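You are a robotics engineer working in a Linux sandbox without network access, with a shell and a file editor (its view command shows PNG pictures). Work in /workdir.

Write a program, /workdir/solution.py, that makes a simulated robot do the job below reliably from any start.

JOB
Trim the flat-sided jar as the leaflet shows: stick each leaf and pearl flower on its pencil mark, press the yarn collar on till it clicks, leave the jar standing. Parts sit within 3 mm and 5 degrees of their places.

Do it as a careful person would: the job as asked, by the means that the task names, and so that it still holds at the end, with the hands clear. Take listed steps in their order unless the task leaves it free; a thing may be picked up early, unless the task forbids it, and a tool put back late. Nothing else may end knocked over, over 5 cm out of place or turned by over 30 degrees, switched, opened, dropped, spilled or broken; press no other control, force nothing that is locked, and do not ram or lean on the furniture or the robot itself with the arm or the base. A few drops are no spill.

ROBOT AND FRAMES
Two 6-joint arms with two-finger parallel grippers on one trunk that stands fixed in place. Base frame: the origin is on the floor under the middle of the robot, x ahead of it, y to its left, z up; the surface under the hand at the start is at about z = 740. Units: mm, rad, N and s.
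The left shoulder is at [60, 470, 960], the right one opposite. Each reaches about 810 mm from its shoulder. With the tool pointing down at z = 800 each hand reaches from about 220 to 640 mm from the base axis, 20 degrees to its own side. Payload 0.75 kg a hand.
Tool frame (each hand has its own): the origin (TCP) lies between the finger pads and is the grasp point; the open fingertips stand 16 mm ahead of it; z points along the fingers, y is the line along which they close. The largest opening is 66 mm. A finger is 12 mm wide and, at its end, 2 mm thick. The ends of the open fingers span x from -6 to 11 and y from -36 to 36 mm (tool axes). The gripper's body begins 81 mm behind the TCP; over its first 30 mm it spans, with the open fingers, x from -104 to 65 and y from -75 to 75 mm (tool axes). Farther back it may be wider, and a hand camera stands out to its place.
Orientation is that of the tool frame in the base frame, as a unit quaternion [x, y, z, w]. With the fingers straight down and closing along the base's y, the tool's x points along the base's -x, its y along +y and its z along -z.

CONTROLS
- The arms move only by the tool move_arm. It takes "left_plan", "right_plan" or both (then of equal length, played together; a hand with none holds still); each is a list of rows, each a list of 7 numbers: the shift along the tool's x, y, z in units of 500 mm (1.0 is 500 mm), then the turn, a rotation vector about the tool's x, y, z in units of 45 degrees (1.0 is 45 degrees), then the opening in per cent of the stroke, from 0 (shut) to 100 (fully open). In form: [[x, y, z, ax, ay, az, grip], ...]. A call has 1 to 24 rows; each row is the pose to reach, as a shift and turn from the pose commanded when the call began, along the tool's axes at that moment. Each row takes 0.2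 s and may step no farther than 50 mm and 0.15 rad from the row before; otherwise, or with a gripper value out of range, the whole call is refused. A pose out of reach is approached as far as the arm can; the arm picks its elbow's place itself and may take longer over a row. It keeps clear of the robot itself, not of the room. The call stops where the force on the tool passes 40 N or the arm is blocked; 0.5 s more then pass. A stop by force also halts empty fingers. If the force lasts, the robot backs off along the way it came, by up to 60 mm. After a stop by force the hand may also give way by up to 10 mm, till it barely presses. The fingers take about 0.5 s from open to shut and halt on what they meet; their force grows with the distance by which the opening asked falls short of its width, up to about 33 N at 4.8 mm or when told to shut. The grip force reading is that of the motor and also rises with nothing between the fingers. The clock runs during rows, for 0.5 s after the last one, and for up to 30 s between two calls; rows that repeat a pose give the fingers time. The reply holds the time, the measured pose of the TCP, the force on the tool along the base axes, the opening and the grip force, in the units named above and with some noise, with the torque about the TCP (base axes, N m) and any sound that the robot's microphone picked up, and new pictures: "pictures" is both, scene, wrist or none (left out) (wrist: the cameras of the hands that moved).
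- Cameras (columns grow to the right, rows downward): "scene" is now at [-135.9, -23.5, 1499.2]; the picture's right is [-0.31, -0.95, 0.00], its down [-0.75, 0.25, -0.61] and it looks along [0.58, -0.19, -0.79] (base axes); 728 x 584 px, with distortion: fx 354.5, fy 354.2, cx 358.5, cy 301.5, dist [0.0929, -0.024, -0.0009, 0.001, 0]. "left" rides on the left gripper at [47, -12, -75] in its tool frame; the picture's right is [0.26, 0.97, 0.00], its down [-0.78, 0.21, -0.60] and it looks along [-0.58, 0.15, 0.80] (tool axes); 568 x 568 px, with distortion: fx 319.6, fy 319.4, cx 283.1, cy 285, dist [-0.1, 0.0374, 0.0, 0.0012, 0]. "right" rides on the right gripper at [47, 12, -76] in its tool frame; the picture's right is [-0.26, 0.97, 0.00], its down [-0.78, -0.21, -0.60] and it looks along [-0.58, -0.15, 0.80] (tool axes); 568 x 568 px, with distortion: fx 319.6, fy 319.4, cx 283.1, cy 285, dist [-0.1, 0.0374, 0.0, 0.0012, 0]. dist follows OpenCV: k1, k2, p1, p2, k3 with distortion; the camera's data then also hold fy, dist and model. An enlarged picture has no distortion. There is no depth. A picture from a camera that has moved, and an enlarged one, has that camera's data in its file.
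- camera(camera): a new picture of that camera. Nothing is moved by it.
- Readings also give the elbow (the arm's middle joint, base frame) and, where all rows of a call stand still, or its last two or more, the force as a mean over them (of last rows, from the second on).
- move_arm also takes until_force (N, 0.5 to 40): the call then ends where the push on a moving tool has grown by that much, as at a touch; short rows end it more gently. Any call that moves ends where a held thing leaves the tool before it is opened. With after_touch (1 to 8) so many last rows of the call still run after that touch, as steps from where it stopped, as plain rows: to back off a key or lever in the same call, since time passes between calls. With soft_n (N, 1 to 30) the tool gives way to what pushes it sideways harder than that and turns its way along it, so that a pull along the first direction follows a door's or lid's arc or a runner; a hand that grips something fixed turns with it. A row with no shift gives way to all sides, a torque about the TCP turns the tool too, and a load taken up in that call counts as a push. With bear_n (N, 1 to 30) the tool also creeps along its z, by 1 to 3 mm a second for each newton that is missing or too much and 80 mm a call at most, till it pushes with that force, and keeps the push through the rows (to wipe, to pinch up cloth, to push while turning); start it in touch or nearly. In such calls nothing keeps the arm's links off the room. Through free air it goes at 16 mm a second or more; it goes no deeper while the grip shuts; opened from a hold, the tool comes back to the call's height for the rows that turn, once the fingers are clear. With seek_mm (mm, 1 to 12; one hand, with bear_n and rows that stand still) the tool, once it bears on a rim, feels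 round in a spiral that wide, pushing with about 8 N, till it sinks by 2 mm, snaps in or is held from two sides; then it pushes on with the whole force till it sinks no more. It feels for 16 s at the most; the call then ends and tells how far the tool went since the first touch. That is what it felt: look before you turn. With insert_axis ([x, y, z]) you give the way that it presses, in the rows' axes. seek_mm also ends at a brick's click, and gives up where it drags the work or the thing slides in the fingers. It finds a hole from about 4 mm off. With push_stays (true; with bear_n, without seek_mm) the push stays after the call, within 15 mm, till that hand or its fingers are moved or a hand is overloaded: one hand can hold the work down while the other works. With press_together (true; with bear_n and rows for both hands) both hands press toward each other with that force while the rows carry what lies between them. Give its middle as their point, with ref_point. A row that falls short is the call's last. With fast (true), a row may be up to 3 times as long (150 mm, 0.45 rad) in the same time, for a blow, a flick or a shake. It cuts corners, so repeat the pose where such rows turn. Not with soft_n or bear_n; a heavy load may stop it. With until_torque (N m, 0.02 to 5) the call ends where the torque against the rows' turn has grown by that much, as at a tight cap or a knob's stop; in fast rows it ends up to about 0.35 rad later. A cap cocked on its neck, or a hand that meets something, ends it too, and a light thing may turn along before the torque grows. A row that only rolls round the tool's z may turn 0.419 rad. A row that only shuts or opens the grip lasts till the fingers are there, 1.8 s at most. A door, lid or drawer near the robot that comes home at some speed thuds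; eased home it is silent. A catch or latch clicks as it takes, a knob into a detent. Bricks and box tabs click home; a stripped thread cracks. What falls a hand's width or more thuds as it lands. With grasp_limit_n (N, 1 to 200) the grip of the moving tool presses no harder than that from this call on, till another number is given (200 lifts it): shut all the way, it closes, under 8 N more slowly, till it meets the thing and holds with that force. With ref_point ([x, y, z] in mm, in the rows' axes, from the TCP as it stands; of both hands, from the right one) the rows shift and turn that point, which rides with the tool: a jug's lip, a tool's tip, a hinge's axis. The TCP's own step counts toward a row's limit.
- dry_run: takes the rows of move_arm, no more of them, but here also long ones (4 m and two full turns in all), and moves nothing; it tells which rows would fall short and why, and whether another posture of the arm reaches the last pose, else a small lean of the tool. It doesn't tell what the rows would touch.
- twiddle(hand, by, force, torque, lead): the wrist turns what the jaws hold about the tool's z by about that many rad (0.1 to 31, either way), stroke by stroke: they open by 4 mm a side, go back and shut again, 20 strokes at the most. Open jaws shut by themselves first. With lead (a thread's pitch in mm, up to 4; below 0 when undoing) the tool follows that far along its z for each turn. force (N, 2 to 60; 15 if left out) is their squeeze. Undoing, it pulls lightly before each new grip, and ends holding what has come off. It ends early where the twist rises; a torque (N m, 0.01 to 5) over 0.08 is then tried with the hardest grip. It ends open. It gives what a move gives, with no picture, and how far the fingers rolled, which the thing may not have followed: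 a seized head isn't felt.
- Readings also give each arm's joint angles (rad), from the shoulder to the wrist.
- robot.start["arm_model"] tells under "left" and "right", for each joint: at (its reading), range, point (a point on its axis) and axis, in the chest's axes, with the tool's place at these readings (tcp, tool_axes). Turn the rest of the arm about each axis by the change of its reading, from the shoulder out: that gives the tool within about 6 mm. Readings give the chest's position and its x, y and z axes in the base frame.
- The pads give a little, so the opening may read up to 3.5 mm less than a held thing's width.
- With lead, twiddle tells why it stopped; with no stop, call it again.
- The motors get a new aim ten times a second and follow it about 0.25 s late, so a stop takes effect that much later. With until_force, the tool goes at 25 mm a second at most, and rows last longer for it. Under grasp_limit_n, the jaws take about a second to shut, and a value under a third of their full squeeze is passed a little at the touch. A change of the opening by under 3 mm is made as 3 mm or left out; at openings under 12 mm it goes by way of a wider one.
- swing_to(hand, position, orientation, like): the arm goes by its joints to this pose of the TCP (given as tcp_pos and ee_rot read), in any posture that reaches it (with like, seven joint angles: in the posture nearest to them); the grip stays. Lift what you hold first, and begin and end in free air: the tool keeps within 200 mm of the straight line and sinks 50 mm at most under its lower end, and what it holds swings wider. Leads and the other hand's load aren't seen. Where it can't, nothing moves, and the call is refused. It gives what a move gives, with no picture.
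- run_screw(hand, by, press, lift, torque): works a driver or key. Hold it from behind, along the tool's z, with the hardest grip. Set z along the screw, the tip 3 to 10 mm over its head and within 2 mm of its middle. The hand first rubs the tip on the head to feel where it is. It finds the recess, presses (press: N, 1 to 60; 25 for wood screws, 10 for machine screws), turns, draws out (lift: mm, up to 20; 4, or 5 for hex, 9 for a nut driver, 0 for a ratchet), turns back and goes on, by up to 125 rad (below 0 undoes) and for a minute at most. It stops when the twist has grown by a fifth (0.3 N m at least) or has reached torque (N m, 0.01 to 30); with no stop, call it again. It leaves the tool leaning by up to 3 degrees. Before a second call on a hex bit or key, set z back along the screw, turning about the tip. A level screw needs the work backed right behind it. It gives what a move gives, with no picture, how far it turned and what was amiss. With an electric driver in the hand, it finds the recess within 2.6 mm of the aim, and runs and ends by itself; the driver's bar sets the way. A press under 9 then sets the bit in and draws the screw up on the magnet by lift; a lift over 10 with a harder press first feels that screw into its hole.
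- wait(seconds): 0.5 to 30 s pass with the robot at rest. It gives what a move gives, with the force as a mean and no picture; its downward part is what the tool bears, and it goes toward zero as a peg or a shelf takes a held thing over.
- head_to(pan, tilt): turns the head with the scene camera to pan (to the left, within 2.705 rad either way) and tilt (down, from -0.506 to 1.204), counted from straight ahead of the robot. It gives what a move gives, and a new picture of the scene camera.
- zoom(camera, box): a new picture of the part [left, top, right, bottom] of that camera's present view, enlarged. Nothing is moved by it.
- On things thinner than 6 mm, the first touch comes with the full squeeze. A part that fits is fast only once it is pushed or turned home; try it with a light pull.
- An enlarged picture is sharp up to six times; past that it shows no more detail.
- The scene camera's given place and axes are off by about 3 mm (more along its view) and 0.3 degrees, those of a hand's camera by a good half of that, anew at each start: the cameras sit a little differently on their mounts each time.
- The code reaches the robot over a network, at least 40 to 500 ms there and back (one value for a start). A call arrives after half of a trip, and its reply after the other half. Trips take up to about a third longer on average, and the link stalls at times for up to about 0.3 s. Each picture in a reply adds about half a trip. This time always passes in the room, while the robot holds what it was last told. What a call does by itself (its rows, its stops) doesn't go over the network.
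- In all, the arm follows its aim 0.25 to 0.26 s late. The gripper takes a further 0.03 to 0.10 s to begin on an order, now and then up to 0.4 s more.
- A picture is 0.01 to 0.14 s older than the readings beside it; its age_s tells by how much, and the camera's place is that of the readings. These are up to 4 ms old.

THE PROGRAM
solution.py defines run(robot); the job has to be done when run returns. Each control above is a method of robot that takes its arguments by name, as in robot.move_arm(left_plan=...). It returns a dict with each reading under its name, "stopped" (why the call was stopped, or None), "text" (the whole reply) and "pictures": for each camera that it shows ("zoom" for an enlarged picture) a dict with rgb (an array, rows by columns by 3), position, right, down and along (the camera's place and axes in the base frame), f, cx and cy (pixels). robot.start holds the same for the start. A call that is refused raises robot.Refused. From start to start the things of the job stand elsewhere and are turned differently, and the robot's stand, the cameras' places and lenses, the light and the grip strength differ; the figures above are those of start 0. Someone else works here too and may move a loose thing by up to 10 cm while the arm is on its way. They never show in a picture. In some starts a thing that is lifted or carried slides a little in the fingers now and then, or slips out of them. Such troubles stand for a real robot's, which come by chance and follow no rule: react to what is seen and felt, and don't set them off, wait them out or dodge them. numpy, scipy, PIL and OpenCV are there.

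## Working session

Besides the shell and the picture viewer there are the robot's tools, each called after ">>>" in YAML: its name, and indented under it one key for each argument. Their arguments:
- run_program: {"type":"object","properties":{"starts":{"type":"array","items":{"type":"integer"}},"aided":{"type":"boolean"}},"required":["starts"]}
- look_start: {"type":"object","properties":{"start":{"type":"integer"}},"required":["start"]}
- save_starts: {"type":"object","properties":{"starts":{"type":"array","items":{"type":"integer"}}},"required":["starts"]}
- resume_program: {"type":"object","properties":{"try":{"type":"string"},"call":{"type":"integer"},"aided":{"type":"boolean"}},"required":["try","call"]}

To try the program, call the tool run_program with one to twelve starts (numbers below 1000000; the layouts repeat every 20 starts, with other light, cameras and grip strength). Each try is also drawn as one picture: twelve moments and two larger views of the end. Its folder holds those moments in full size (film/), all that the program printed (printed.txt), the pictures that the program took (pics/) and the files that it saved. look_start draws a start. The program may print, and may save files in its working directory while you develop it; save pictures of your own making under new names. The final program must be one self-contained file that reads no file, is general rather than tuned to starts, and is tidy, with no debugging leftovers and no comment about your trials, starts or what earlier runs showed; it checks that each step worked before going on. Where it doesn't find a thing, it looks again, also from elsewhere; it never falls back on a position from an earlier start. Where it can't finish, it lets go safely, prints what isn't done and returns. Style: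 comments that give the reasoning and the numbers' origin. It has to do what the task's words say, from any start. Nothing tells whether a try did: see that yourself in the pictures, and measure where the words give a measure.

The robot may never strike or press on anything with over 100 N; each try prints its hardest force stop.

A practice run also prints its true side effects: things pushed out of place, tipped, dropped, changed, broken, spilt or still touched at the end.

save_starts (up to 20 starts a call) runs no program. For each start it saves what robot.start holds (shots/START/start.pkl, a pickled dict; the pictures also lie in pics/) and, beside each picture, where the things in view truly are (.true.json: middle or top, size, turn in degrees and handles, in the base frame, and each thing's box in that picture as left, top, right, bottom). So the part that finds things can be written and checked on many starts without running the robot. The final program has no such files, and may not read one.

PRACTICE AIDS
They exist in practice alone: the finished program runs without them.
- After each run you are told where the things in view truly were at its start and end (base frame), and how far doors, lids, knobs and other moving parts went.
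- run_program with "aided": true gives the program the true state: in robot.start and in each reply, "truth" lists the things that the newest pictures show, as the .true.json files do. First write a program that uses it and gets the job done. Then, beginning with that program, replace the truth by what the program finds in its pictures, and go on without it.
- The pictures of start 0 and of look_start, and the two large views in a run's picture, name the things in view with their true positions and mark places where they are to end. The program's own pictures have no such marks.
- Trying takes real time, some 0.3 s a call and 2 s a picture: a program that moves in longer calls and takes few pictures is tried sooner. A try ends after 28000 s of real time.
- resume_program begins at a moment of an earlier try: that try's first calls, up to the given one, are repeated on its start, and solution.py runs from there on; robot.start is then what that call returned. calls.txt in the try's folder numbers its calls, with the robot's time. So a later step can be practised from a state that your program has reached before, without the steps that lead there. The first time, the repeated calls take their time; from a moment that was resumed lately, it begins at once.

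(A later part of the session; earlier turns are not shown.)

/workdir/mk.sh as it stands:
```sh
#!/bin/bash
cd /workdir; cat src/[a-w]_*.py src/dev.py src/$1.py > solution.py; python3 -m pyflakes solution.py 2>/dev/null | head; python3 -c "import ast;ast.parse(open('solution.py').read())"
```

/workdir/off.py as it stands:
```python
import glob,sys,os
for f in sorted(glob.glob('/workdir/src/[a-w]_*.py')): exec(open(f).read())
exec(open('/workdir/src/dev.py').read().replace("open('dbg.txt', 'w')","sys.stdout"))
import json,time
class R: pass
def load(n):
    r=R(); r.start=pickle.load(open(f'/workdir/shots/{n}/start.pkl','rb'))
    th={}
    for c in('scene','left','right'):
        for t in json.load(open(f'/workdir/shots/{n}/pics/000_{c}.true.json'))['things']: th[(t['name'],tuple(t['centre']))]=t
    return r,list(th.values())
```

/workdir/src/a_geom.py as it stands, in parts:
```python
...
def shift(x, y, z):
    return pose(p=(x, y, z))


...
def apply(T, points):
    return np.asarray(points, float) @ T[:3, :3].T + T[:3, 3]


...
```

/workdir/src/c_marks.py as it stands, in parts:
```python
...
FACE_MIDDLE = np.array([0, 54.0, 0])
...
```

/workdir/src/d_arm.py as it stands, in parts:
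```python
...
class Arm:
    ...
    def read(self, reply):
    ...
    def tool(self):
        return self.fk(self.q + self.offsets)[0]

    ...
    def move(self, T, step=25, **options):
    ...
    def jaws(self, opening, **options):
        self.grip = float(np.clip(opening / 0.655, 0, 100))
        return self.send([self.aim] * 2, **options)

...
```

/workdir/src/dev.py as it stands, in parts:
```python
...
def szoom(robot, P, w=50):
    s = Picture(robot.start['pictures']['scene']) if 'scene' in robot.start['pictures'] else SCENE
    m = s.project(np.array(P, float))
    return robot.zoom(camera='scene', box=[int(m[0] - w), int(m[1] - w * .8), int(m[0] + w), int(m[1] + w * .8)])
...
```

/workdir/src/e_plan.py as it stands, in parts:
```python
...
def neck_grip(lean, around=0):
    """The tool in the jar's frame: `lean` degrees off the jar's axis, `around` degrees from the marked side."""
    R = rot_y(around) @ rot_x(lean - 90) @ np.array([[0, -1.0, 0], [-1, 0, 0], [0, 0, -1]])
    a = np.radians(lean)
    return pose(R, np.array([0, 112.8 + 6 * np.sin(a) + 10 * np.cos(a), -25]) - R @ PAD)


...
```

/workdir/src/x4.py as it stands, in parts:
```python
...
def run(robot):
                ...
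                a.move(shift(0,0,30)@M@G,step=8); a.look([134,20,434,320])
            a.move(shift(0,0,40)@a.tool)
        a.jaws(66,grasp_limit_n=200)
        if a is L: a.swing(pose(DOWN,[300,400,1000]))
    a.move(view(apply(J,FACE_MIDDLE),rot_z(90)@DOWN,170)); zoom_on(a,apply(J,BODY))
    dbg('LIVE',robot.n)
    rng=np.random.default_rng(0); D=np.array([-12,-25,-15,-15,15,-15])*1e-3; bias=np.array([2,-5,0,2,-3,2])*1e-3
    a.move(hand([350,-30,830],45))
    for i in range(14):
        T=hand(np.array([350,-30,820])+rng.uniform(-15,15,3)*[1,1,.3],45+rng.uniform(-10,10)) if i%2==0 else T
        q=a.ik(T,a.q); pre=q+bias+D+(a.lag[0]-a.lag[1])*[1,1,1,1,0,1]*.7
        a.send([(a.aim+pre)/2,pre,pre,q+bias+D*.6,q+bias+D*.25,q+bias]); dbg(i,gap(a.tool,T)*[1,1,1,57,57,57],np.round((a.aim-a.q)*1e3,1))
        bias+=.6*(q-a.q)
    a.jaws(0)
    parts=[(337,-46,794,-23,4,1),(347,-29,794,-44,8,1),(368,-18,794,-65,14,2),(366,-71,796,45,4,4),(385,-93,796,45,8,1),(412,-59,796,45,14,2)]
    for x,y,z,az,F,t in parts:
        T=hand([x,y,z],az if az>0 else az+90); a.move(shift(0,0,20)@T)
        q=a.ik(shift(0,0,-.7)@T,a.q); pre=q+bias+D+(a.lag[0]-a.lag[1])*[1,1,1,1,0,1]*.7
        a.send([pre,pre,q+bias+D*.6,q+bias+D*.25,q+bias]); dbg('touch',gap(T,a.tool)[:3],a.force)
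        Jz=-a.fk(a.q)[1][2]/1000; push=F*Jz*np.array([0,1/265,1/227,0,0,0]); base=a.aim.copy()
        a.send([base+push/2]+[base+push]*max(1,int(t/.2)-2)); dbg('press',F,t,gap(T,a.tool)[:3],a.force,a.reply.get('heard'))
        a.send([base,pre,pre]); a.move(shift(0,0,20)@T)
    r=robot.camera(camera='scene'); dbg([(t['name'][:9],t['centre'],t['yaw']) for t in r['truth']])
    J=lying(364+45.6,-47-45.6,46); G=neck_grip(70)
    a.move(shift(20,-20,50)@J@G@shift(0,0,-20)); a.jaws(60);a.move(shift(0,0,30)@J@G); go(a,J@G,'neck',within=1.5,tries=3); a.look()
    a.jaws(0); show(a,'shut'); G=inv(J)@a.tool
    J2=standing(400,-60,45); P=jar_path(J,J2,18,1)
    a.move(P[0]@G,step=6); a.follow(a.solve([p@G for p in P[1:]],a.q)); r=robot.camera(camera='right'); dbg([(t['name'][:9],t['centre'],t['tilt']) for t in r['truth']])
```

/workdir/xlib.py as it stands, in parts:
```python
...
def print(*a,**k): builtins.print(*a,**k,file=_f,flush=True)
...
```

```bash
cd /workdir; D=$(ls -d runs/*|tail -1); sed -n '/^LIVE/,$p' $D/dbg.txt | cut -c1-700
```

```text
LIVE 334
0 [-0.55  0.4   1.03  0.06 -0.07  0.08] [ 3.5 -7.6  1.2  1.5 -3.2  2.2]
1 [-0.07 -0.14  0.94  0.17 -0.08  0.08] [  2.6 -10.8   5.3   2.3  -6.7   0.3]
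2 [-1.12  0.49  0.53  0.08  0.2  -0.22] [  3.6 -10.    3.4   5.9  -3.5   4.7]
3 [ 0.32 -0.32  0.71 -0.05 -0.08  0.05] [  3.  -10.9   3.3   2.7  -2.9   2.7]
4 [-0.3  -0.9  -0.03  0.03 -0.05 -0.15] [  2.8 -14.8  11.8   2.9  -8.3   5.3]
5 [-0.74  0.98 -0.28  0.08  0.03 -0.15] [  4.6 -11.8   7.    4.4  -7.2   8.3]
6 [ 0.86  0.1  -0.38 -0.12  0.1  -0.06] [ 2.7 -7.7  0.4  4.1 -1.5  6.5]
7 [ 0.46 -0.05  0.01 -0.03  0.13  0.37] [ 1.8 -7.5 -0.6  5.7 -0.1 -1.9]
8 [ 0.55  2.13  2.57  0.47 -0.24  0.18] [  3.3 -10.9  -3.2   6.3  -4.   -1.1]
9 [-0.38 -0.84 -1.32 -0.17  0.   -0.18] [ 3.2 -9.8  3.   4.1 -5.2  3.9]
10 [-0.21 -0.54 -1.79 -0.19  0.02 -0.2 ] [ 3.5 -7.1  2.6  3.1 -5.4  6.7]
11 [-0.7  -0.36  0.26 -0.16 -0.01  0.27] [ 4.7 -9.4  3.3  1.9 -2.8  2.3]
12 [ 1.28 -0.71 -0.23 -0.02  0.26 -0.33] [ 0.1 -6.1 -1.7  6.4  0.8  3.8]
13 [ 0.47 -0.27  0.21  0.15  0.02  0.11] [ 0.  -8.8  2.4  6.8 -3.6 -0.7]
touch [ 0.53  0.52 -0.16] [-0.4  0.7  2.8]
press 4 1 [-0.45  0.31 -1.57] [1.2 1.4 9.5] None
touch [ 1.28 -0.58 -1.46] [ 0.4 -1.2  4.6]
press 8 1 [ 1.33 -0.6  -1.55] [ 0.2 -0.4 13.1] None
touch [-0.15 -1.74 -0.48] [1.3 1.5 1.3]
press 14 2 [-0.06 -1.98 -1.66] [ 0.1 -0.3 19.3] None
touch [ 0.66 -1.32  0.01] [-0.6  0.7  1.6]
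press 4 4 [ 0.19 -1.51 -0.97] [ 0.6  0.3 10.1] None
touch [ 0.92 -0.47 -0.48] [0.1 0.1 2. ]
press 8 1 [ 1.11 -0.63 -0.76] [ 1.9  1.7 15.3] None
touch [ 0.34 -0.94 -0.88] [-2.  -2.7  3.7]
press 14 2 [ 0.39 -1.14 -1.05] [-0.3 -0.5 16.4] None
[('flat-side', [364.0, -47.0, 765.0], 46.0), ('glitter l', [337.0, -46.0, 792.0], -23.0), ('glitter l', [347.0, -29.0, 792.0], -44.0), ('glitter l', [367.0, -18.0, 792.0], -65.0), ('large pea', [366.0, -71.0, 793.0], -98.0), ('large pea', [389.0, -48.0, 793.0], -98.0), ('large pea', [385.0, -93.0, 793.0], -98.0), ('large pea', [411.0, -60.0, 793.0], -99.0), ('yarn coll', [467.0, 189.0, 766.0], -77.0), ('leaf boar', [391.0, 166.0, 755.0], -92.0), ('jar leafl', [710.0, 5.0, 873.0], -78.0), ('flower bo', [461.0, -362.0, 755.0], -80.0)]
neck 388 miss [  4.37 -10.27 -27.23  -1.55   1.31  -2.03] False
shut 435.6 [315.51  -1.72 774.43] [-23.86   8.93 134.19] F [-2.2 -3.2  2.2] M [-0.08, -0.01, 0.0] g 0.0 26.0 c-q [-48.7  95.2   2.8  24.9 -45.8  51. ]  []
REFUSED move_arm row 1 steps farther than a row can; nothing moved
```

```bash
cd /workdir
sed -i 's/112.8 + 6/114.5 + 6/' src/e_plan.py
python3 - <<'E'
s=open('/workdir/src/x4.py').read()
s=s.replace("for i in range(14):","for i in range(0):").replace("a.move(shift(20,-20,50)@J@G@shift(0,0,-20)); a.jaws(60);a.move(shift(0,0,30)@J@G);","a.move(shift(0,0,30)@a.tool); a.move(J@G@shift(0,0,-45)); a.jaws(64);")
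s=s.replace("parts=[(337,-46,794,-23,4,1),(347,-29,794,-44,8,1),(368,-18,794,-65,14,2),(366,-71,796,45,4,4),(385,-93,796,45,8,1),(412,-59,796,45,14,2)]","parts=[(337,-46,794,-23,0,1),(347,-29,794,-44,4,.6),(368,-18,794,-65,12,2),(366,-71,796,45,1,4),(385,-93,796,45,8,.6),(412,-59,796,45,12,2)]")
s+="    robot.camera(camera='scene'); a.move(a.tool@shift(0,0,-1)); szoom(robot,apply(J2,FACE_MIDDLE))\n"
open('/workdir/src/x4.py','w').write(s)
E
./mk.sh x4
```

```text
(no output)
```

>>> resume_program:
  try: "012_start0"
  call: 334
  aided: true

```text
start 0: the program crashed; ended at 340 s after 0 calls; force stops 0; side effects: none; picture: runs/015_start0/film.png
truly, at the start (base frame, mm): flat-sided jar middle [455.0, -100.0, 804.0], turned -90.0 degrees; glitter leaf middle [326.0, 132.0, 772.0], turned -92.0 degrees; glitter leaf middle [391.0, 130.0, 772.0], turned -92.0 degrees; glitter leaf middle [456.0, 128.0, 772.0], turned -92.0 degrees; large pearl flower middle [409.0, -325.0, 773.0], turned -80.0 degrees; large pearl flower middle [423.0, -399.0, 773.0], turned -63.0 degrees; large pearl flower middle [483.0, -312.0, 773.0], turned -46.0 degrees; large pearl flower middle [497.0, -386.0, 773.0], turned -29.0 degrees; yarn collar middle [468.0, 189.0, 766.0], turned -77.0 degrees; leaf board middle [392.0, 165.0, 755.0], turned -92.0 degrees; jar leaflet middle [710.0, 5.0, 873.0], turned -78.0 degrees; flower board middle [462.0, -362.0, 755.0], turned -80.0 degrees
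truly, at the end (base frame, mm): flat-sided jar middle [364.0, -47.0, 765.0], turned 46.0 degrees; glitter leaf middle [337.0, -46.0, 792.0], turned -23.0 degrees; glitter leaf middle [347.0, -29.0, 792.0], turned -44.0 degrees; glitter leaf middle [368.0, -18.0, 792.0], turned -65.0 degrees; large pearl flower middle [366.0, -71.0, 793.0], turned -98.0 degrees; large pearl flower middle [389.0, -48.0, 793.0], turned -98.0 degrees; large pearl flower middle [385.0, -93.0, 793.0], turned -98.0 degrees; large pearl flower middle [412.0, -59.0, 793.0], turned -99.0 degrees; yarn collar middle [467.0, 189.0, 766.0], turned -77.0 degrees; leaf board middle [391.0, 166.0, 755.0], turned -92.0 degrees; jar leaflet middle [710.0, 5.0, 873.0], turned -78.0 degrees; flower board middle [461.0, -362.0, 755.0], turned -80.0 degrees
Traceback (most recent call last):
  File "solution.py", line 602, in run
    a.move(view(apply(J2,FACE_MIDDLE),rot_z(125)@rot_y(-45)@DOWN,200)); see_face(a,k)
    ~~~~~~^^^^^^^^^^^^^^^^^^^^^^^^^^^^^^^^^^^^^^^^^^^^^^^^^^^^^^^^^^^^
  File "solution.py", line 399, in move
    return self.follow(qs, **options)
           ~~~~~~~~~~~^^^^^^^^^^^^^^^
  File "solution.py", line 390, in follow
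    return self.send(aims, **options)
           ~~~~~~~~~^^^^^^^^^^^^^^^^^
  File "solution.py", line 368, in send
    self.read(self.robot.move_arm(**{self.name + '_plan': rows}, **options))
              ~~~~~~~~~~~~~~~~~~~^^^^^^^^^^^^^^^^^^^^^^^^^^^^^^^^^^^^^^^^^^
  File "solution.py", line 539, in call
    if item[0] != name: raise RuntimeError(f'replay diverged at {s.n}: {item[0]} vs {name}')
                        ^^^^^^^^^^^^^^^^^^^^^^^^^^^^^^^^^^^^^^^^^^^^^^^^^^^^^^^^^^^^^^^^^^^^
RuntimeError: replay diverged at 27: zoom vs move_arm
```

```bash
cd /workdir; D=$(ls -d runs/*|tail -1); sed -n '/^LIVE/,$p' $D/dbg.txt | cut -c1-500
```

```text
(no output)
```

```bash
cd /workdir; sed -i 's/J=lying(364+45.6,-47-45.6,46); G=neck_grip(70)/J=lying(364+45.6,-47-45.6,46); G=shift(0,1.7,0)@neck_grip(70)/' src/x4.py; ./mk.sh x4; sed -i 's/114.5 + 6/112.8 + 6/' solution.py; grep -c "shift(0,1.7,0)" solution.py
```

```text
1
```

>>> resume_program:
  try: "012_start0"
  call: 334
  aided: true

```text
start 0: the program ran to its end; ended at 411 s after 47 calls; force stops 0; side effects: trim jar is still touched; picture: runs/016_start0/film.png
truly, at the start (base frame, mm): flat-sided jar middle [455.0, -100.0, 804.0], turned -90.0 degrees; glitter leaf middle [326.0, 132.0, 772.0], turned -92.0 degrees; glitter leaf middle [391.0, 130.0, 772.0], turned -92.0 degrees; glitter leaf middle [456.0, 128.0, 772.0], turned -92.0 degrees; large pearl flower middle [409.0, -325.0, 773.0], turned -80.0 degrees; large pearl flower middle [423.0, -399.0, 773.0], turned -63.0 degrees; large pearl flower middle [483.0, -312.0, 773.0], turned -46.0 degrees; large pearl flower middle [497.0, -386.0, 773.0], turned -29.0 degrees; yarn collar middle [468.0, 189.0, 766.0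], turned -77.0 degrees; leaf board middle [392.0, 165.0, 755.0], turned -92.0 degrees; jar leaflet middle [710.0, 5.0, 873.0], turned -78.0 degrees; flower board middle [462.0, -362.0, 755.0], turned -80.0 degrees
truly, at the end (base frame, mm): flat-sided jar middle [401.0, -58.0, 816.0], turned 46.0 degrees; glitter leaf middle [409.0, -91.0, 833.0], turned 60.0 degrees; glitter leaf middle [423.0, -77.0, 838.0], turned 134.0 degrees; glitter leaf middle [437.0, -61.0, 831.0], turned -149.0 degrees; yarn collar middle [467.0, 189.0, 766.0], turned -77.0 degrees; leaf board middle [391.0, 166.0, 755.0], turned -92.0 degrees; jar leaflet middle [710.0, 5.0, 873.0], turned -78.0 degrees; flower board middle [461.0, -362.0, 755.0], turned -80.0 degrees
```

```bash
cd /workdir; D=$(ls -d runs/*|tail -1); sed -n '/^LIVE/,$p' $D/dbg.txt | cut -c1-400
```

```text
LIVE 334
touch [ 1.22 -0.88 -1.37] [0.9 0.8 1.7]
press 0 1 [ 1.23 -0.88 -1.49] [ 1.1 -0.2  6.8] None
touch [ 0.98 -0.17 -1.39] [ 1.4 -1.   3.8]
press 4 0.6 [ 1.1  -0.16 -1.52] [ 1.5  1.8 12.5] None
touch [ 0.31 -0.15 -1.57] [ 0.8 -0.6  4.2]
press 12 2 [ 0.59 -0.13 -1.77] [ 3.   3.2 17.8] None
touch [ 1.64  0.07 -0.87] [0.3 0.1 7.4]
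press 1 4 [ 1.55 -0.01 -0.87] [-0.2  0.2  6.3] None
touch [ 1.59 -0.7  -0.79] [-1.  -1.8  7.3]
press 8 0.6 [ 1.75 -0.81 -1.  ] [ 1.5  1.8 17.4] None
touch [ 1.78 -0.5  -0.88] [1.  0.7 7.2]
press 12 2 [ 1.97 -0.56 -1.06] [-1.3 -0.9 18.2] None
[('flat-side', [364.0, -47.0, 765.0], 46.0), ('glitter l', [337.0, -46.0, 792.0], -23.0), ('glitter l', [347.0, -29.0, 792.0], -44.0), ('glitter l', [368.0, -18.0, 792.0], -65.0), ('large pea', [366.0, -71.0, 793.0], -98.0), ('large pea', [389.0, -48.0, 793.0], -98.0), ('large pea', [385.0, -93.0, 793.0], -98.0), ('large pea', [411.0, -60.0, 793.0], -99.0), ('yarn coll', [467.0, 189.0, 766.0], -77
neck 373 miss [-0.86 -0.38  0.97 -0.36 -0.08 -0.24] True
shut 404.2 [318.69  -2.32 770.48] [-23.56   8.89 134.29] F [2.5 4.6 0.1] M [0.08, 0.12, -0.01] g 41.6 32.5 c-q [  5.3 -41.4  -1.3  -5.1  -0.1   0.6]  []
[('flat-side', [399.0, -55.0, 820.0], 7), ('glitter l', [407.0, -89.0, 837.0], 97), ('glitter l', [421.0, -75.0, 842.0], 97), ('glitter l', [435.0, -59.0, 835.0], 97), ('large pea', [406.0, -85.0, 799.0], 97), ('large pea', [429.0, -62.0, 799.0], 97), ('large pea', [403.0, -84.0, 770.0], 97), ('large pea', [432.0, -54.0, 775.0], 97), ('yarn coll', [467.0, 189.0, 766.0], 0), ('leaf boar', [391.0, 1
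```

```bash
cd /workdir
python3 - <<'E'
from off import *
a=cv2.imread('runs/002_start0/pics/006_zoom.png'); b=cv2.imread('runs/002_start0/pics/008_zoom.png')
c=[cv2.resize(x,(600,600),interpolation=cv2.INTER_CUBIC) for x in(a[170:370,340:540],b[250:430,70:250],b[60:360,280:580])]
d=[cv2.resize(cv2.imread(f'runs/012_start0/pics/{n}_zoom.png')[s],(600,600),interpolation=cv2.INTER_CUBIC) for n,s in(('216',np.s_[320:520,150:350]),('081',np.s_[260:540,170:450]))]
d.append(cv2.resize(cv2.imread('runs/013_start0/pics/406_left.png')[120:340,175:395],(600,600),interpolation=cv2.INTER_CUBIC))
cv2.imwrite('pics/m.png',np.vstack([np.hstack(c),np.hstack(d)]))
for n in range(20):
    r,th=load(n); t=[t for t in th if 'leaflet' in t['name']][0]; print(n,t['centre'][:2],t['yaw'],end='; ')
p=r.start['pictures']['left']; print(p['right'],p['position'])
E
```

```text
0 [710.0, 5.0] -78.0; 1 [702.0, -119.0] -86.0; Traceback (most recent call last):
  File "<stdin>", line 8, in <module>
IndexError: list index out of range
```

View /workdir/pics/m.png

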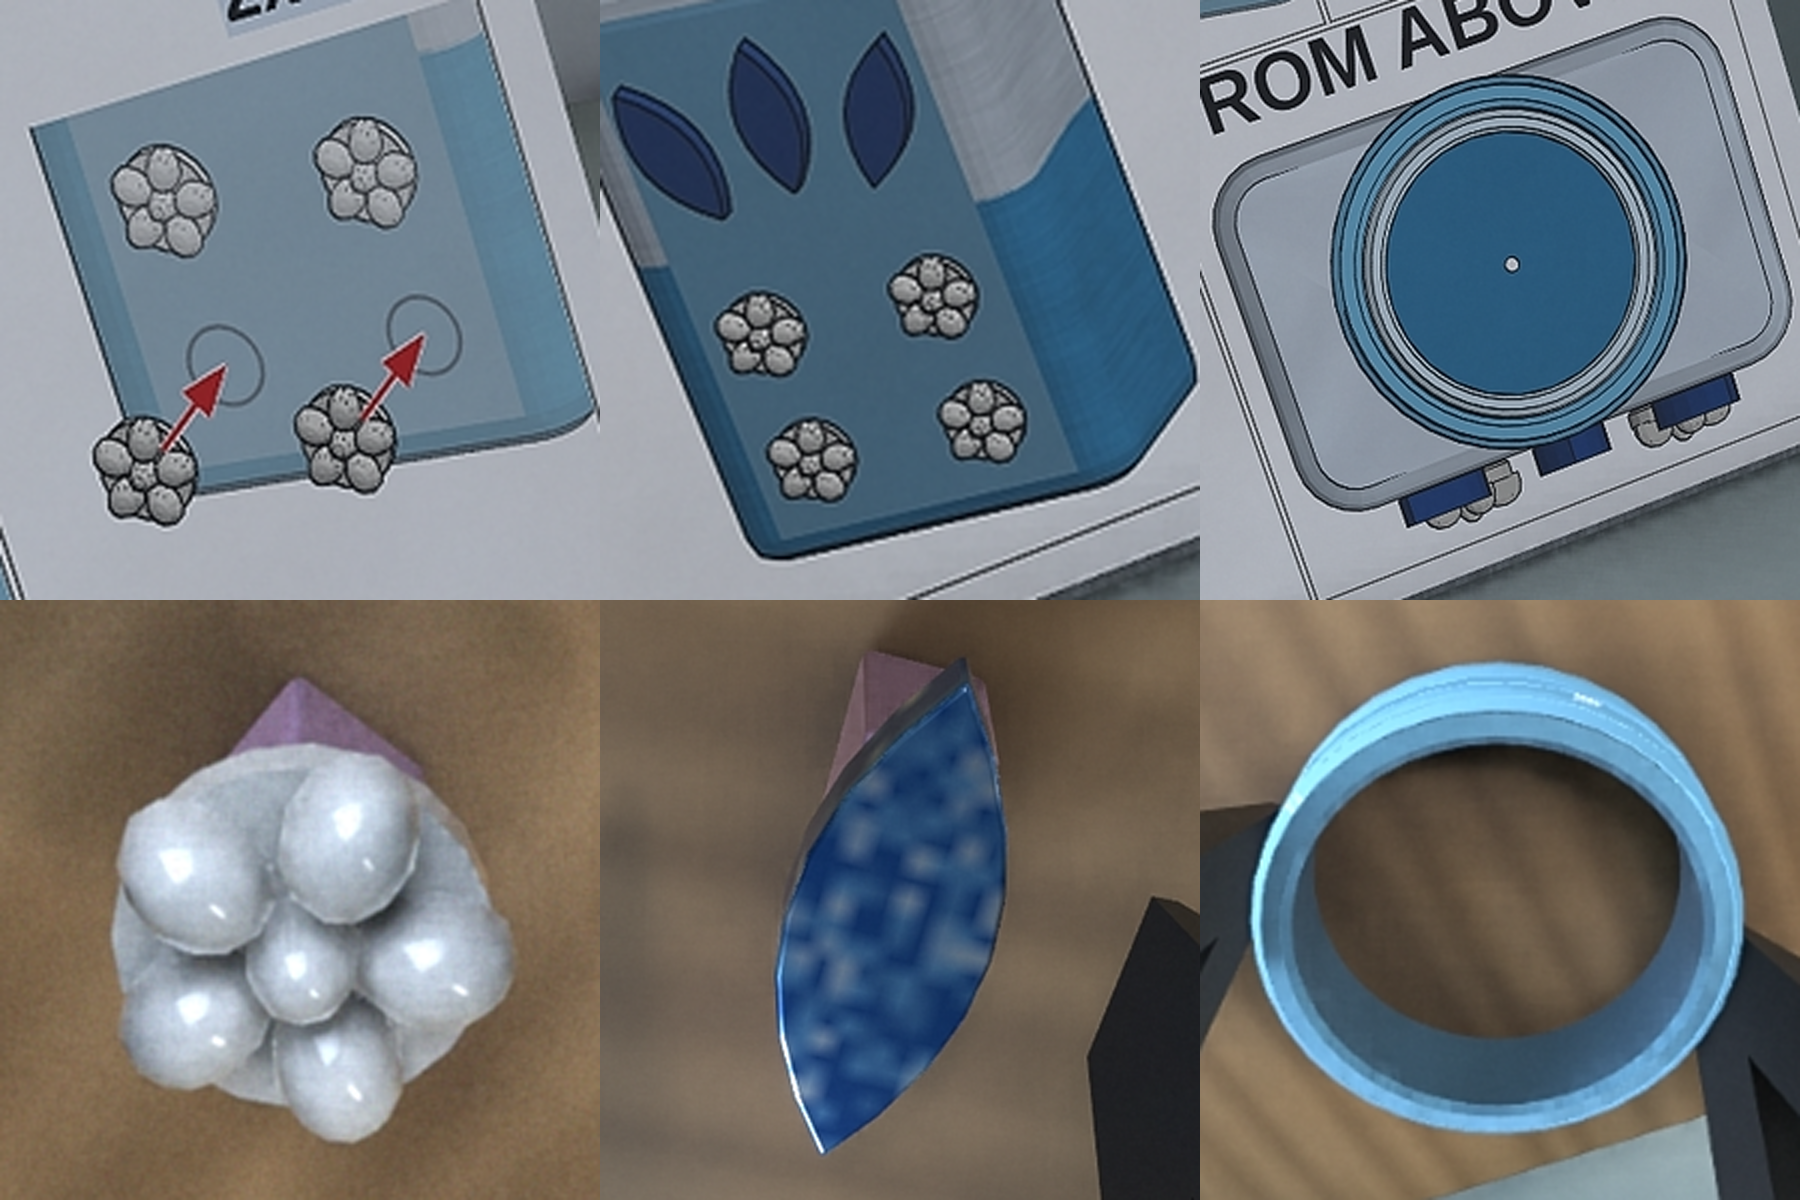

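```bash
cd /workdir; ls; wc -l src/*; cat mk.sh
```

```text
D.pkl
an1.py
an2.py
an3.py
an4.py
cam0.py
e1.py
e2.py
e3.py
e4.py
e5.py
e6.py
kin0.py
mk.sh
mont.py
off.py
pics
pl1.py
runs
shots
solution.py
src
start0
starts.txt
t.py
xlib.py
xvis.py
   75 src/a_geom.py
   99 src/b_pic.py
   96 src/c_marks.py
  202 src/d_arm.py
   49 src/dev.py
   36 src/e_plan.py
   48 src/x1.py
  101 src/x2.py
  117 src/x3.py
  119 src/x4.py
  942 total
#!/bin/bash
cd /workdir; cat src/[a-w]_*.py src/dev.py src/$1.py > solution.py; python3 -m pyflakes solution.py 2>/dev/null | head; python3 -c "import ast;ast.parse(open('solution.py').read())"
```

```bash
cd /workdir; cat src/a_geom.py src/b_pic.py src/c_marks.py
```

```text
import cv2
import numpy as np
from scipy.ndimage import gaussian_filter1d
from scipy.optimize import least_squares
from scipy.spatial.transform import Rotation

TABLE = 740.0
DOWN = np.diag([-1.0, 1.0, -1.0])


def skew(v):
    return np.array([[0, -v[2], v[1]], [v[2], 0, -v[0]], [-v[1], v[0], 0]])


def turn(w):
    return cv2.Rodrigues(np.asarray(w, float))[0]


def rotvec(R):
    return Rotation.from_matrix(R).as_rotvec()


def rot_x(deg):
    return turn([np.radians(deg), 0, 0])


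def rot_y(deg):
    return turn([0, np.radians(deg), 0])


def rot_z(deg):
    return turn([0, 0, np.radians(deg)])


def pose(R=np.eye(3), p=(0, 0, 0)):
    T = np.eye(4)
    T[:3, :3], T[:3, 3] = R, p
    return T


def shift(x, y, z):
    return pose(p=(x, y, z))


def inv(T):
    return pose(T[:3, :3].T, -T[:3, :3].T @ T[:3, 3])


def apply(T, points):
    return np.asarray(points, float) @ T[:3, :3].T + T[:3, 3]


def gap(A, B):
    """Shift and rotation vector that lead from pose A to pose B, in base axes."""
    return np.r_[B[:3, 3] - A[:3, 3], rotvec(B[:3, :3] @ A[:3, :3].T)]


def between(A, B, f):
    d = gap(A, B) * f
    return pose(turn(d[3:]) @ A[:3, :3], A[:3, 3] + d[:3])


def heading(T):
    """Direction of a frame's x axis seen from above, in degrees."""
    return np.degrees(np.arctan2(T[1, 0], T[0, 0]))


def wrap(deg, period=360):
    return (deg + period / 2) % period - period / 2


def norm(v):
    return float(np.linalg.norm(v))


class Picture:
    """A picture with its lens and the camera's pose in the base frame."""

    def __init__(self, data):
        self.rgb = np.asarray(data['rgb'])
        self.f = np.array([data['f'], data.get('fy', data['f'])])
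        self.c = np.array([data['cx'], data['cy']])
        self.dist = np.array(data.get('dist', np.zeros(5)), float)
        axes = np.array([data['right'], data['down'], data['along']]).T
        self.T = pose(Rotation.from_matrix(axes).as_matrix(), data['position'])
        self.size = np.array(self.rgb.shape[1::-1])

    def pixels(self, points):
        """Pixels of points given in the camera's frame (OpenCV lens model)."""
        x, y = np.moveaxis(points[..., :2] / np.maximum(points[..., 2:], 1), -1, 0)
        k1, k2, p1, p2, k3 = self.dist
        r = np.minimum(x * x + y * y, 3)
        g = 1 + r * (k1 + r * (k2 + r * k3))
        bent = [x * g + 2 * p1 * x * y + p2 * (r + 2 * x * x), y * g + p1 * (r + 2 * y * y) + 2 * p2 * x * y]
        return np.stack(bent, -1) * self.f + self.c

    def project(self, points):
        return self.pixels(apply(inv(self.T), points))

    def inside(self, uv, margin=2):
        return ((uv > margin) & (uv < self.size - 1 - margin)).all(-1)


def sample(image, uv):
    uv = uv.astype(np.float32)
    return cv2.remap(image, uv[..., 0], uv[..., 1], cv2.INTER_LINEAR, borderMode=cv2.BORDER_REPLICATE)


def on_plane(C, rays):
    """Where rays (camera frame) meet the plane z = 0 of the frame C, in that frame."""
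    back = inv(C)
    d = rays @ back[:3, :3].T
    return back[:3, 3] - d * (back[2, 3] / d[..., 2:])


FINGER_EDGES = [((0, -0.05, 16), (1, 0, 0), (0, 7.5), (0, -1, 0)),
                ((-1.06, -0.1, 16), (-0.357, 0.101, -1), (2, 22), (-1, -1, 0)),
                ((8.74, 2.11, 16), (0.205, 0.442, -1), (1.5, 10), (1, 0, 0))]


def finger_outline(picture, mount, opening):
    """Pixels on the fingertips' outline and its outward normals there."""
    rows = []
    for side in (-1, 1):
        for start, way, span, out in FINGER_EDGES:
            for t in np.linspace(*span, 8):
                p = np.add(start, np.multiply(way, t)) + [0, opening / 2, 0]
                rows.append(np.array([p, p + np.multiply(way, 0.1), p + np.multiply(out, 0.1)]) * [1, side, 1])
    uv, along, outward = np.moveaxis(picture.pixels(apply(inv(mount), np.array(rows))), 1, 0)
    normal = (along - uv)[:, ::-1] * [1, -1]
    normal /= np.linalg.norm(normal, axis=1)[:, None]
    return uv, normal * np.sign(((outward - uv) * normal).sum(1))[:, None]


def fit_mount(views, mount):
    """The camera's true pose on the gripper, from (picture, opening) views of the dark fingertips."""
    images = [cv2.GaussianBlur(np.log(p.rgb.astype(np.float32).sum(2) + 20), (0, 0), 0.8) for p, _ in views]
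    spread = np.r_[2, 2, 6, 0.004, 0.004, 0.004]

    def moved(x):
        return mount @ pose(turn(x[3:]), x[:3])

    def contrast(x):
        total = 0
        for (picture, opening), image in zip(views, images):
            uv, normal = finger_outline(picture, moved(x), opening)
            sides = sample(image, uv[:, None] + np.array([-4, 4])[:, None] * normal[:, None])
            total += np.clip(sides[:, 1] - sides[:, 0], 0, 0.4).mean()
        return total

    grid = [np.r_[a, b, c, 0, 0, 0] for a in np.arange(-4.5, 5, 1.5) for b in np.arange(-4.5, 5, 1.5)
            for c in np.arange(-12, 13, 3)]
    x = max(grid, key=contrast)
    for reach in (12, 6, 3):
        found = []
        for (picture, opening), image in zip(views, images):
            uv, normal = finger_outline(picture, moved(x), opening)
            t = np.arange(-reach - 1, reach + 1.01, 0.1)
            level = sample(np.exp(image), uv[:, None] + t[:, None] * normal[:, None])
            rise = level[:, 20:] - level[:, :-20]
            seen = (rise.max(1) > 0.15 * level[:, 0]) & picture.inside(uv, reach + 2)
            found.append((uv + t[rise.argmax(1) + 10, None] * normal, seen))

        def misses(x):
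            out = []
            for (picture, opening), (edge, seen) in zip(views, found):
                uv, normal = finger_outline(picture, moved(x), opening)
                out.append(((edge - uv) * normal).sum(1)[seen])
            return np.concatenate(out)

        x = least_squares(lambda x: np.r_[misses(x) / 0.5, x / spread], x, x_scale=spread, loss='soft_l1').x
    return moved(x), (abs(misses(x)) < 1).sum() / (48 * len(views))


MARKS = [(-19.5, 79, 22), (0, 82, 0), (19.5, 79, -22), (-16.5, 43, 0), (16.5, 43, 0), (-16.5, 18, 0), (16.5, 18, 0)]
FACE_MIDDLE = np.array([0, 54.0, 0])


def lens(half_length, half_width, n, part=0.9):
    """Points and outward normals on a leaf shape of two arcs, long along y."""
    r = (half_length ** 2 + half_width ** 2) / (2 * half_width)
    t = np.linspace(-part, part, n) * np.arcsin(half_length / r)
    normals = np.c_[np.cos(t), np.sin(t), 0 * t]
    points = r * normals - [r - half_width, 0, 0]
    return np.vstack([points, -points]), np.vstack([normals, -normals])


def circle(radius, n):
    t = np.arange(n) * 2 * np.pi / n
    normals = np.c_[np.cos(t), np.sin(t), 0 * t]
    return radius * normals, normals


def mark_pose(k):
    u, v, angle = MARKS[k]
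    return pose(rot_z(angle), (u, v, 0))


def pencil_lines(which, n):
    points, normals = [], []
    for k in which:
        p, m = lens(12.6, 4.73, n) if k < 3 else circle(5.7, 2 * n)
        points.append(apply(mark_pose(k), p))
        normals.append(m @ mark_pose(k)[:3, :3].T)
    return np.vstack(points), np.vstack(normals)


def fit_marks(picture, face, which=range(7), reach=25, angle=12):
    """The pose of the marked face near the guess, and how many of 24 points a mark lie on a pencil line."""
    C = inv(picture.T) @ face
    image = np.log(picture.rgb[..., 1:].astype(np.float32).sum(2) + 12)
    cell = 0.4
    U, V = np.meshgrid(np.arange(-36 - reach, 36 + reach, cell), np.arange(4 - reach, 104 + reach, cell))
    smooth = cv2.GaussianBlur(image, (0, 0), max(0.3, picture.f[0] / abs(C[2, 3]) * cell * 0.4))
    flat = cv2.GaussianBlur(sample(smooth, picture.pixels(apply(C, np.dstack([U, V, 0 * U])))), (0, 0), 0.6)
    lines = np.minimum(cv2.morphologyEx(flat, cv2.MORPH_BLACKHAT, np.ones((5, 5), np.uint8)), 0.25)
    lines = cv2.GaussianBlur(lines, (0, 0), 2) - cv2.GaussianBlur(lines, (0, 0), 6)
    P, N = pencil_lines(which, 30)
    best = (-1,)
    for a in np.arange(-angle, angle + 0.1, 3):
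        for scale in (0.94, 1, 1.06):
            Q = (P - FACE_MIDDLE) @ rot_z(a).T * scale + FACE_MIDDLE
            stencil = np.zeros((int(100 / cell), int(72 / cell)), np.float32)
            np.add.at(stencil, tuple(np.round((Q[:, 1::-1] + [-4, 36]) / cell).astype(int).T), 1)
            _, score, _, (i, j) = cv2.minMaxLoc(cv2.matchTemplate(lines, stencil, cv2.TM_CCORR))
            if score > best[0]:
                best = (score, Q + [U[j, i] + 36, V[j, i] - 4, 0])

    def moved(x):
        return C @ pose(turn(x[3:]), x[:3] + FACE_MIDDLE - turn(x[3:]) @ FACE_MIDDLE)

    spread = np.r_[30, 30, 30, 0.1, 0.1, 0.2]
    rays = apply(C, best[1])[::10]
    x = least_squares(lambda x: np.r_[(on_plane(moved(x), rays) - P[::10])[:, :2].ravel(), x / spread],
                      np.zeros(6), x_scale=spread).x
    P, N = pencil_lines(which, 12)
    for width in (2.5, 1.5, 0.8, 0.8):
        t = np.arange(-width - 0.8, width + 0.81, 0.1)
        uv = picture.pixels(apply(moved(x), P[:, None] + t[:, None] * N[:, None]))
        level = gaussian_filter1d(sample(image, uv), 1.5, axis=1)
        depth = np.minimum(level[:, :-16], level[:, 16:]) - level[:, 8:-8]
        curve = (level[:, :-16] + level[:, 16:]) / 2 - level[:, 8:-8]
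        i, j = np.arange(len(P)), np.clip((depth + curve).argmax(1), 1, depth.shape[1] - 2)
        seen = (depth[i, j] > 0.06) & picture.inside(uv).all(1)
        a, b, c = curve[i, j - 1], curve[i, j], curve[i, j + 1]
        offset = t[j + 8] + 0.1 * np.clip((a - c) / (2 * (a - 2 * b + c) - 1e-9), -1, 1)
        rays = apply(moved(x), P + offset[:, None] * N)[seen]

        def misses(x):
            return ((on_plane(moved(x), rays) - P[seen]) * N[seen]).sum(1)

        fit = least_squares(lambda x: np.r_[misses(x) / (0.12 * width), 0.5 * x / spread], x,
                            x_scale=spread, loss='soft_l1')
        x = fit.x
    hits = np.zeros(len(P))
    hits[seen] = abs(misses(x)) < 0.3
    found = picture.T @ moved(x)
    axes = np.kron(np.eye(2), (picture.T @ C)[:3, :3])
    return found, hits.reshape(-1, 24).sum(1), axes @ np.linalg.inv(fit.jac.T @ fit.jac) @ axes.T


def standing(x, y, yaw):
    R = rot_z(yaw) @ rot_x(90)
    return pose(R, np.array([x, y, TABLE]) + 25 * R[:, 2])


def lying(x, y, yaw):
    return pose(rot_z(yaw), (x, y, TABLE + 50))
```

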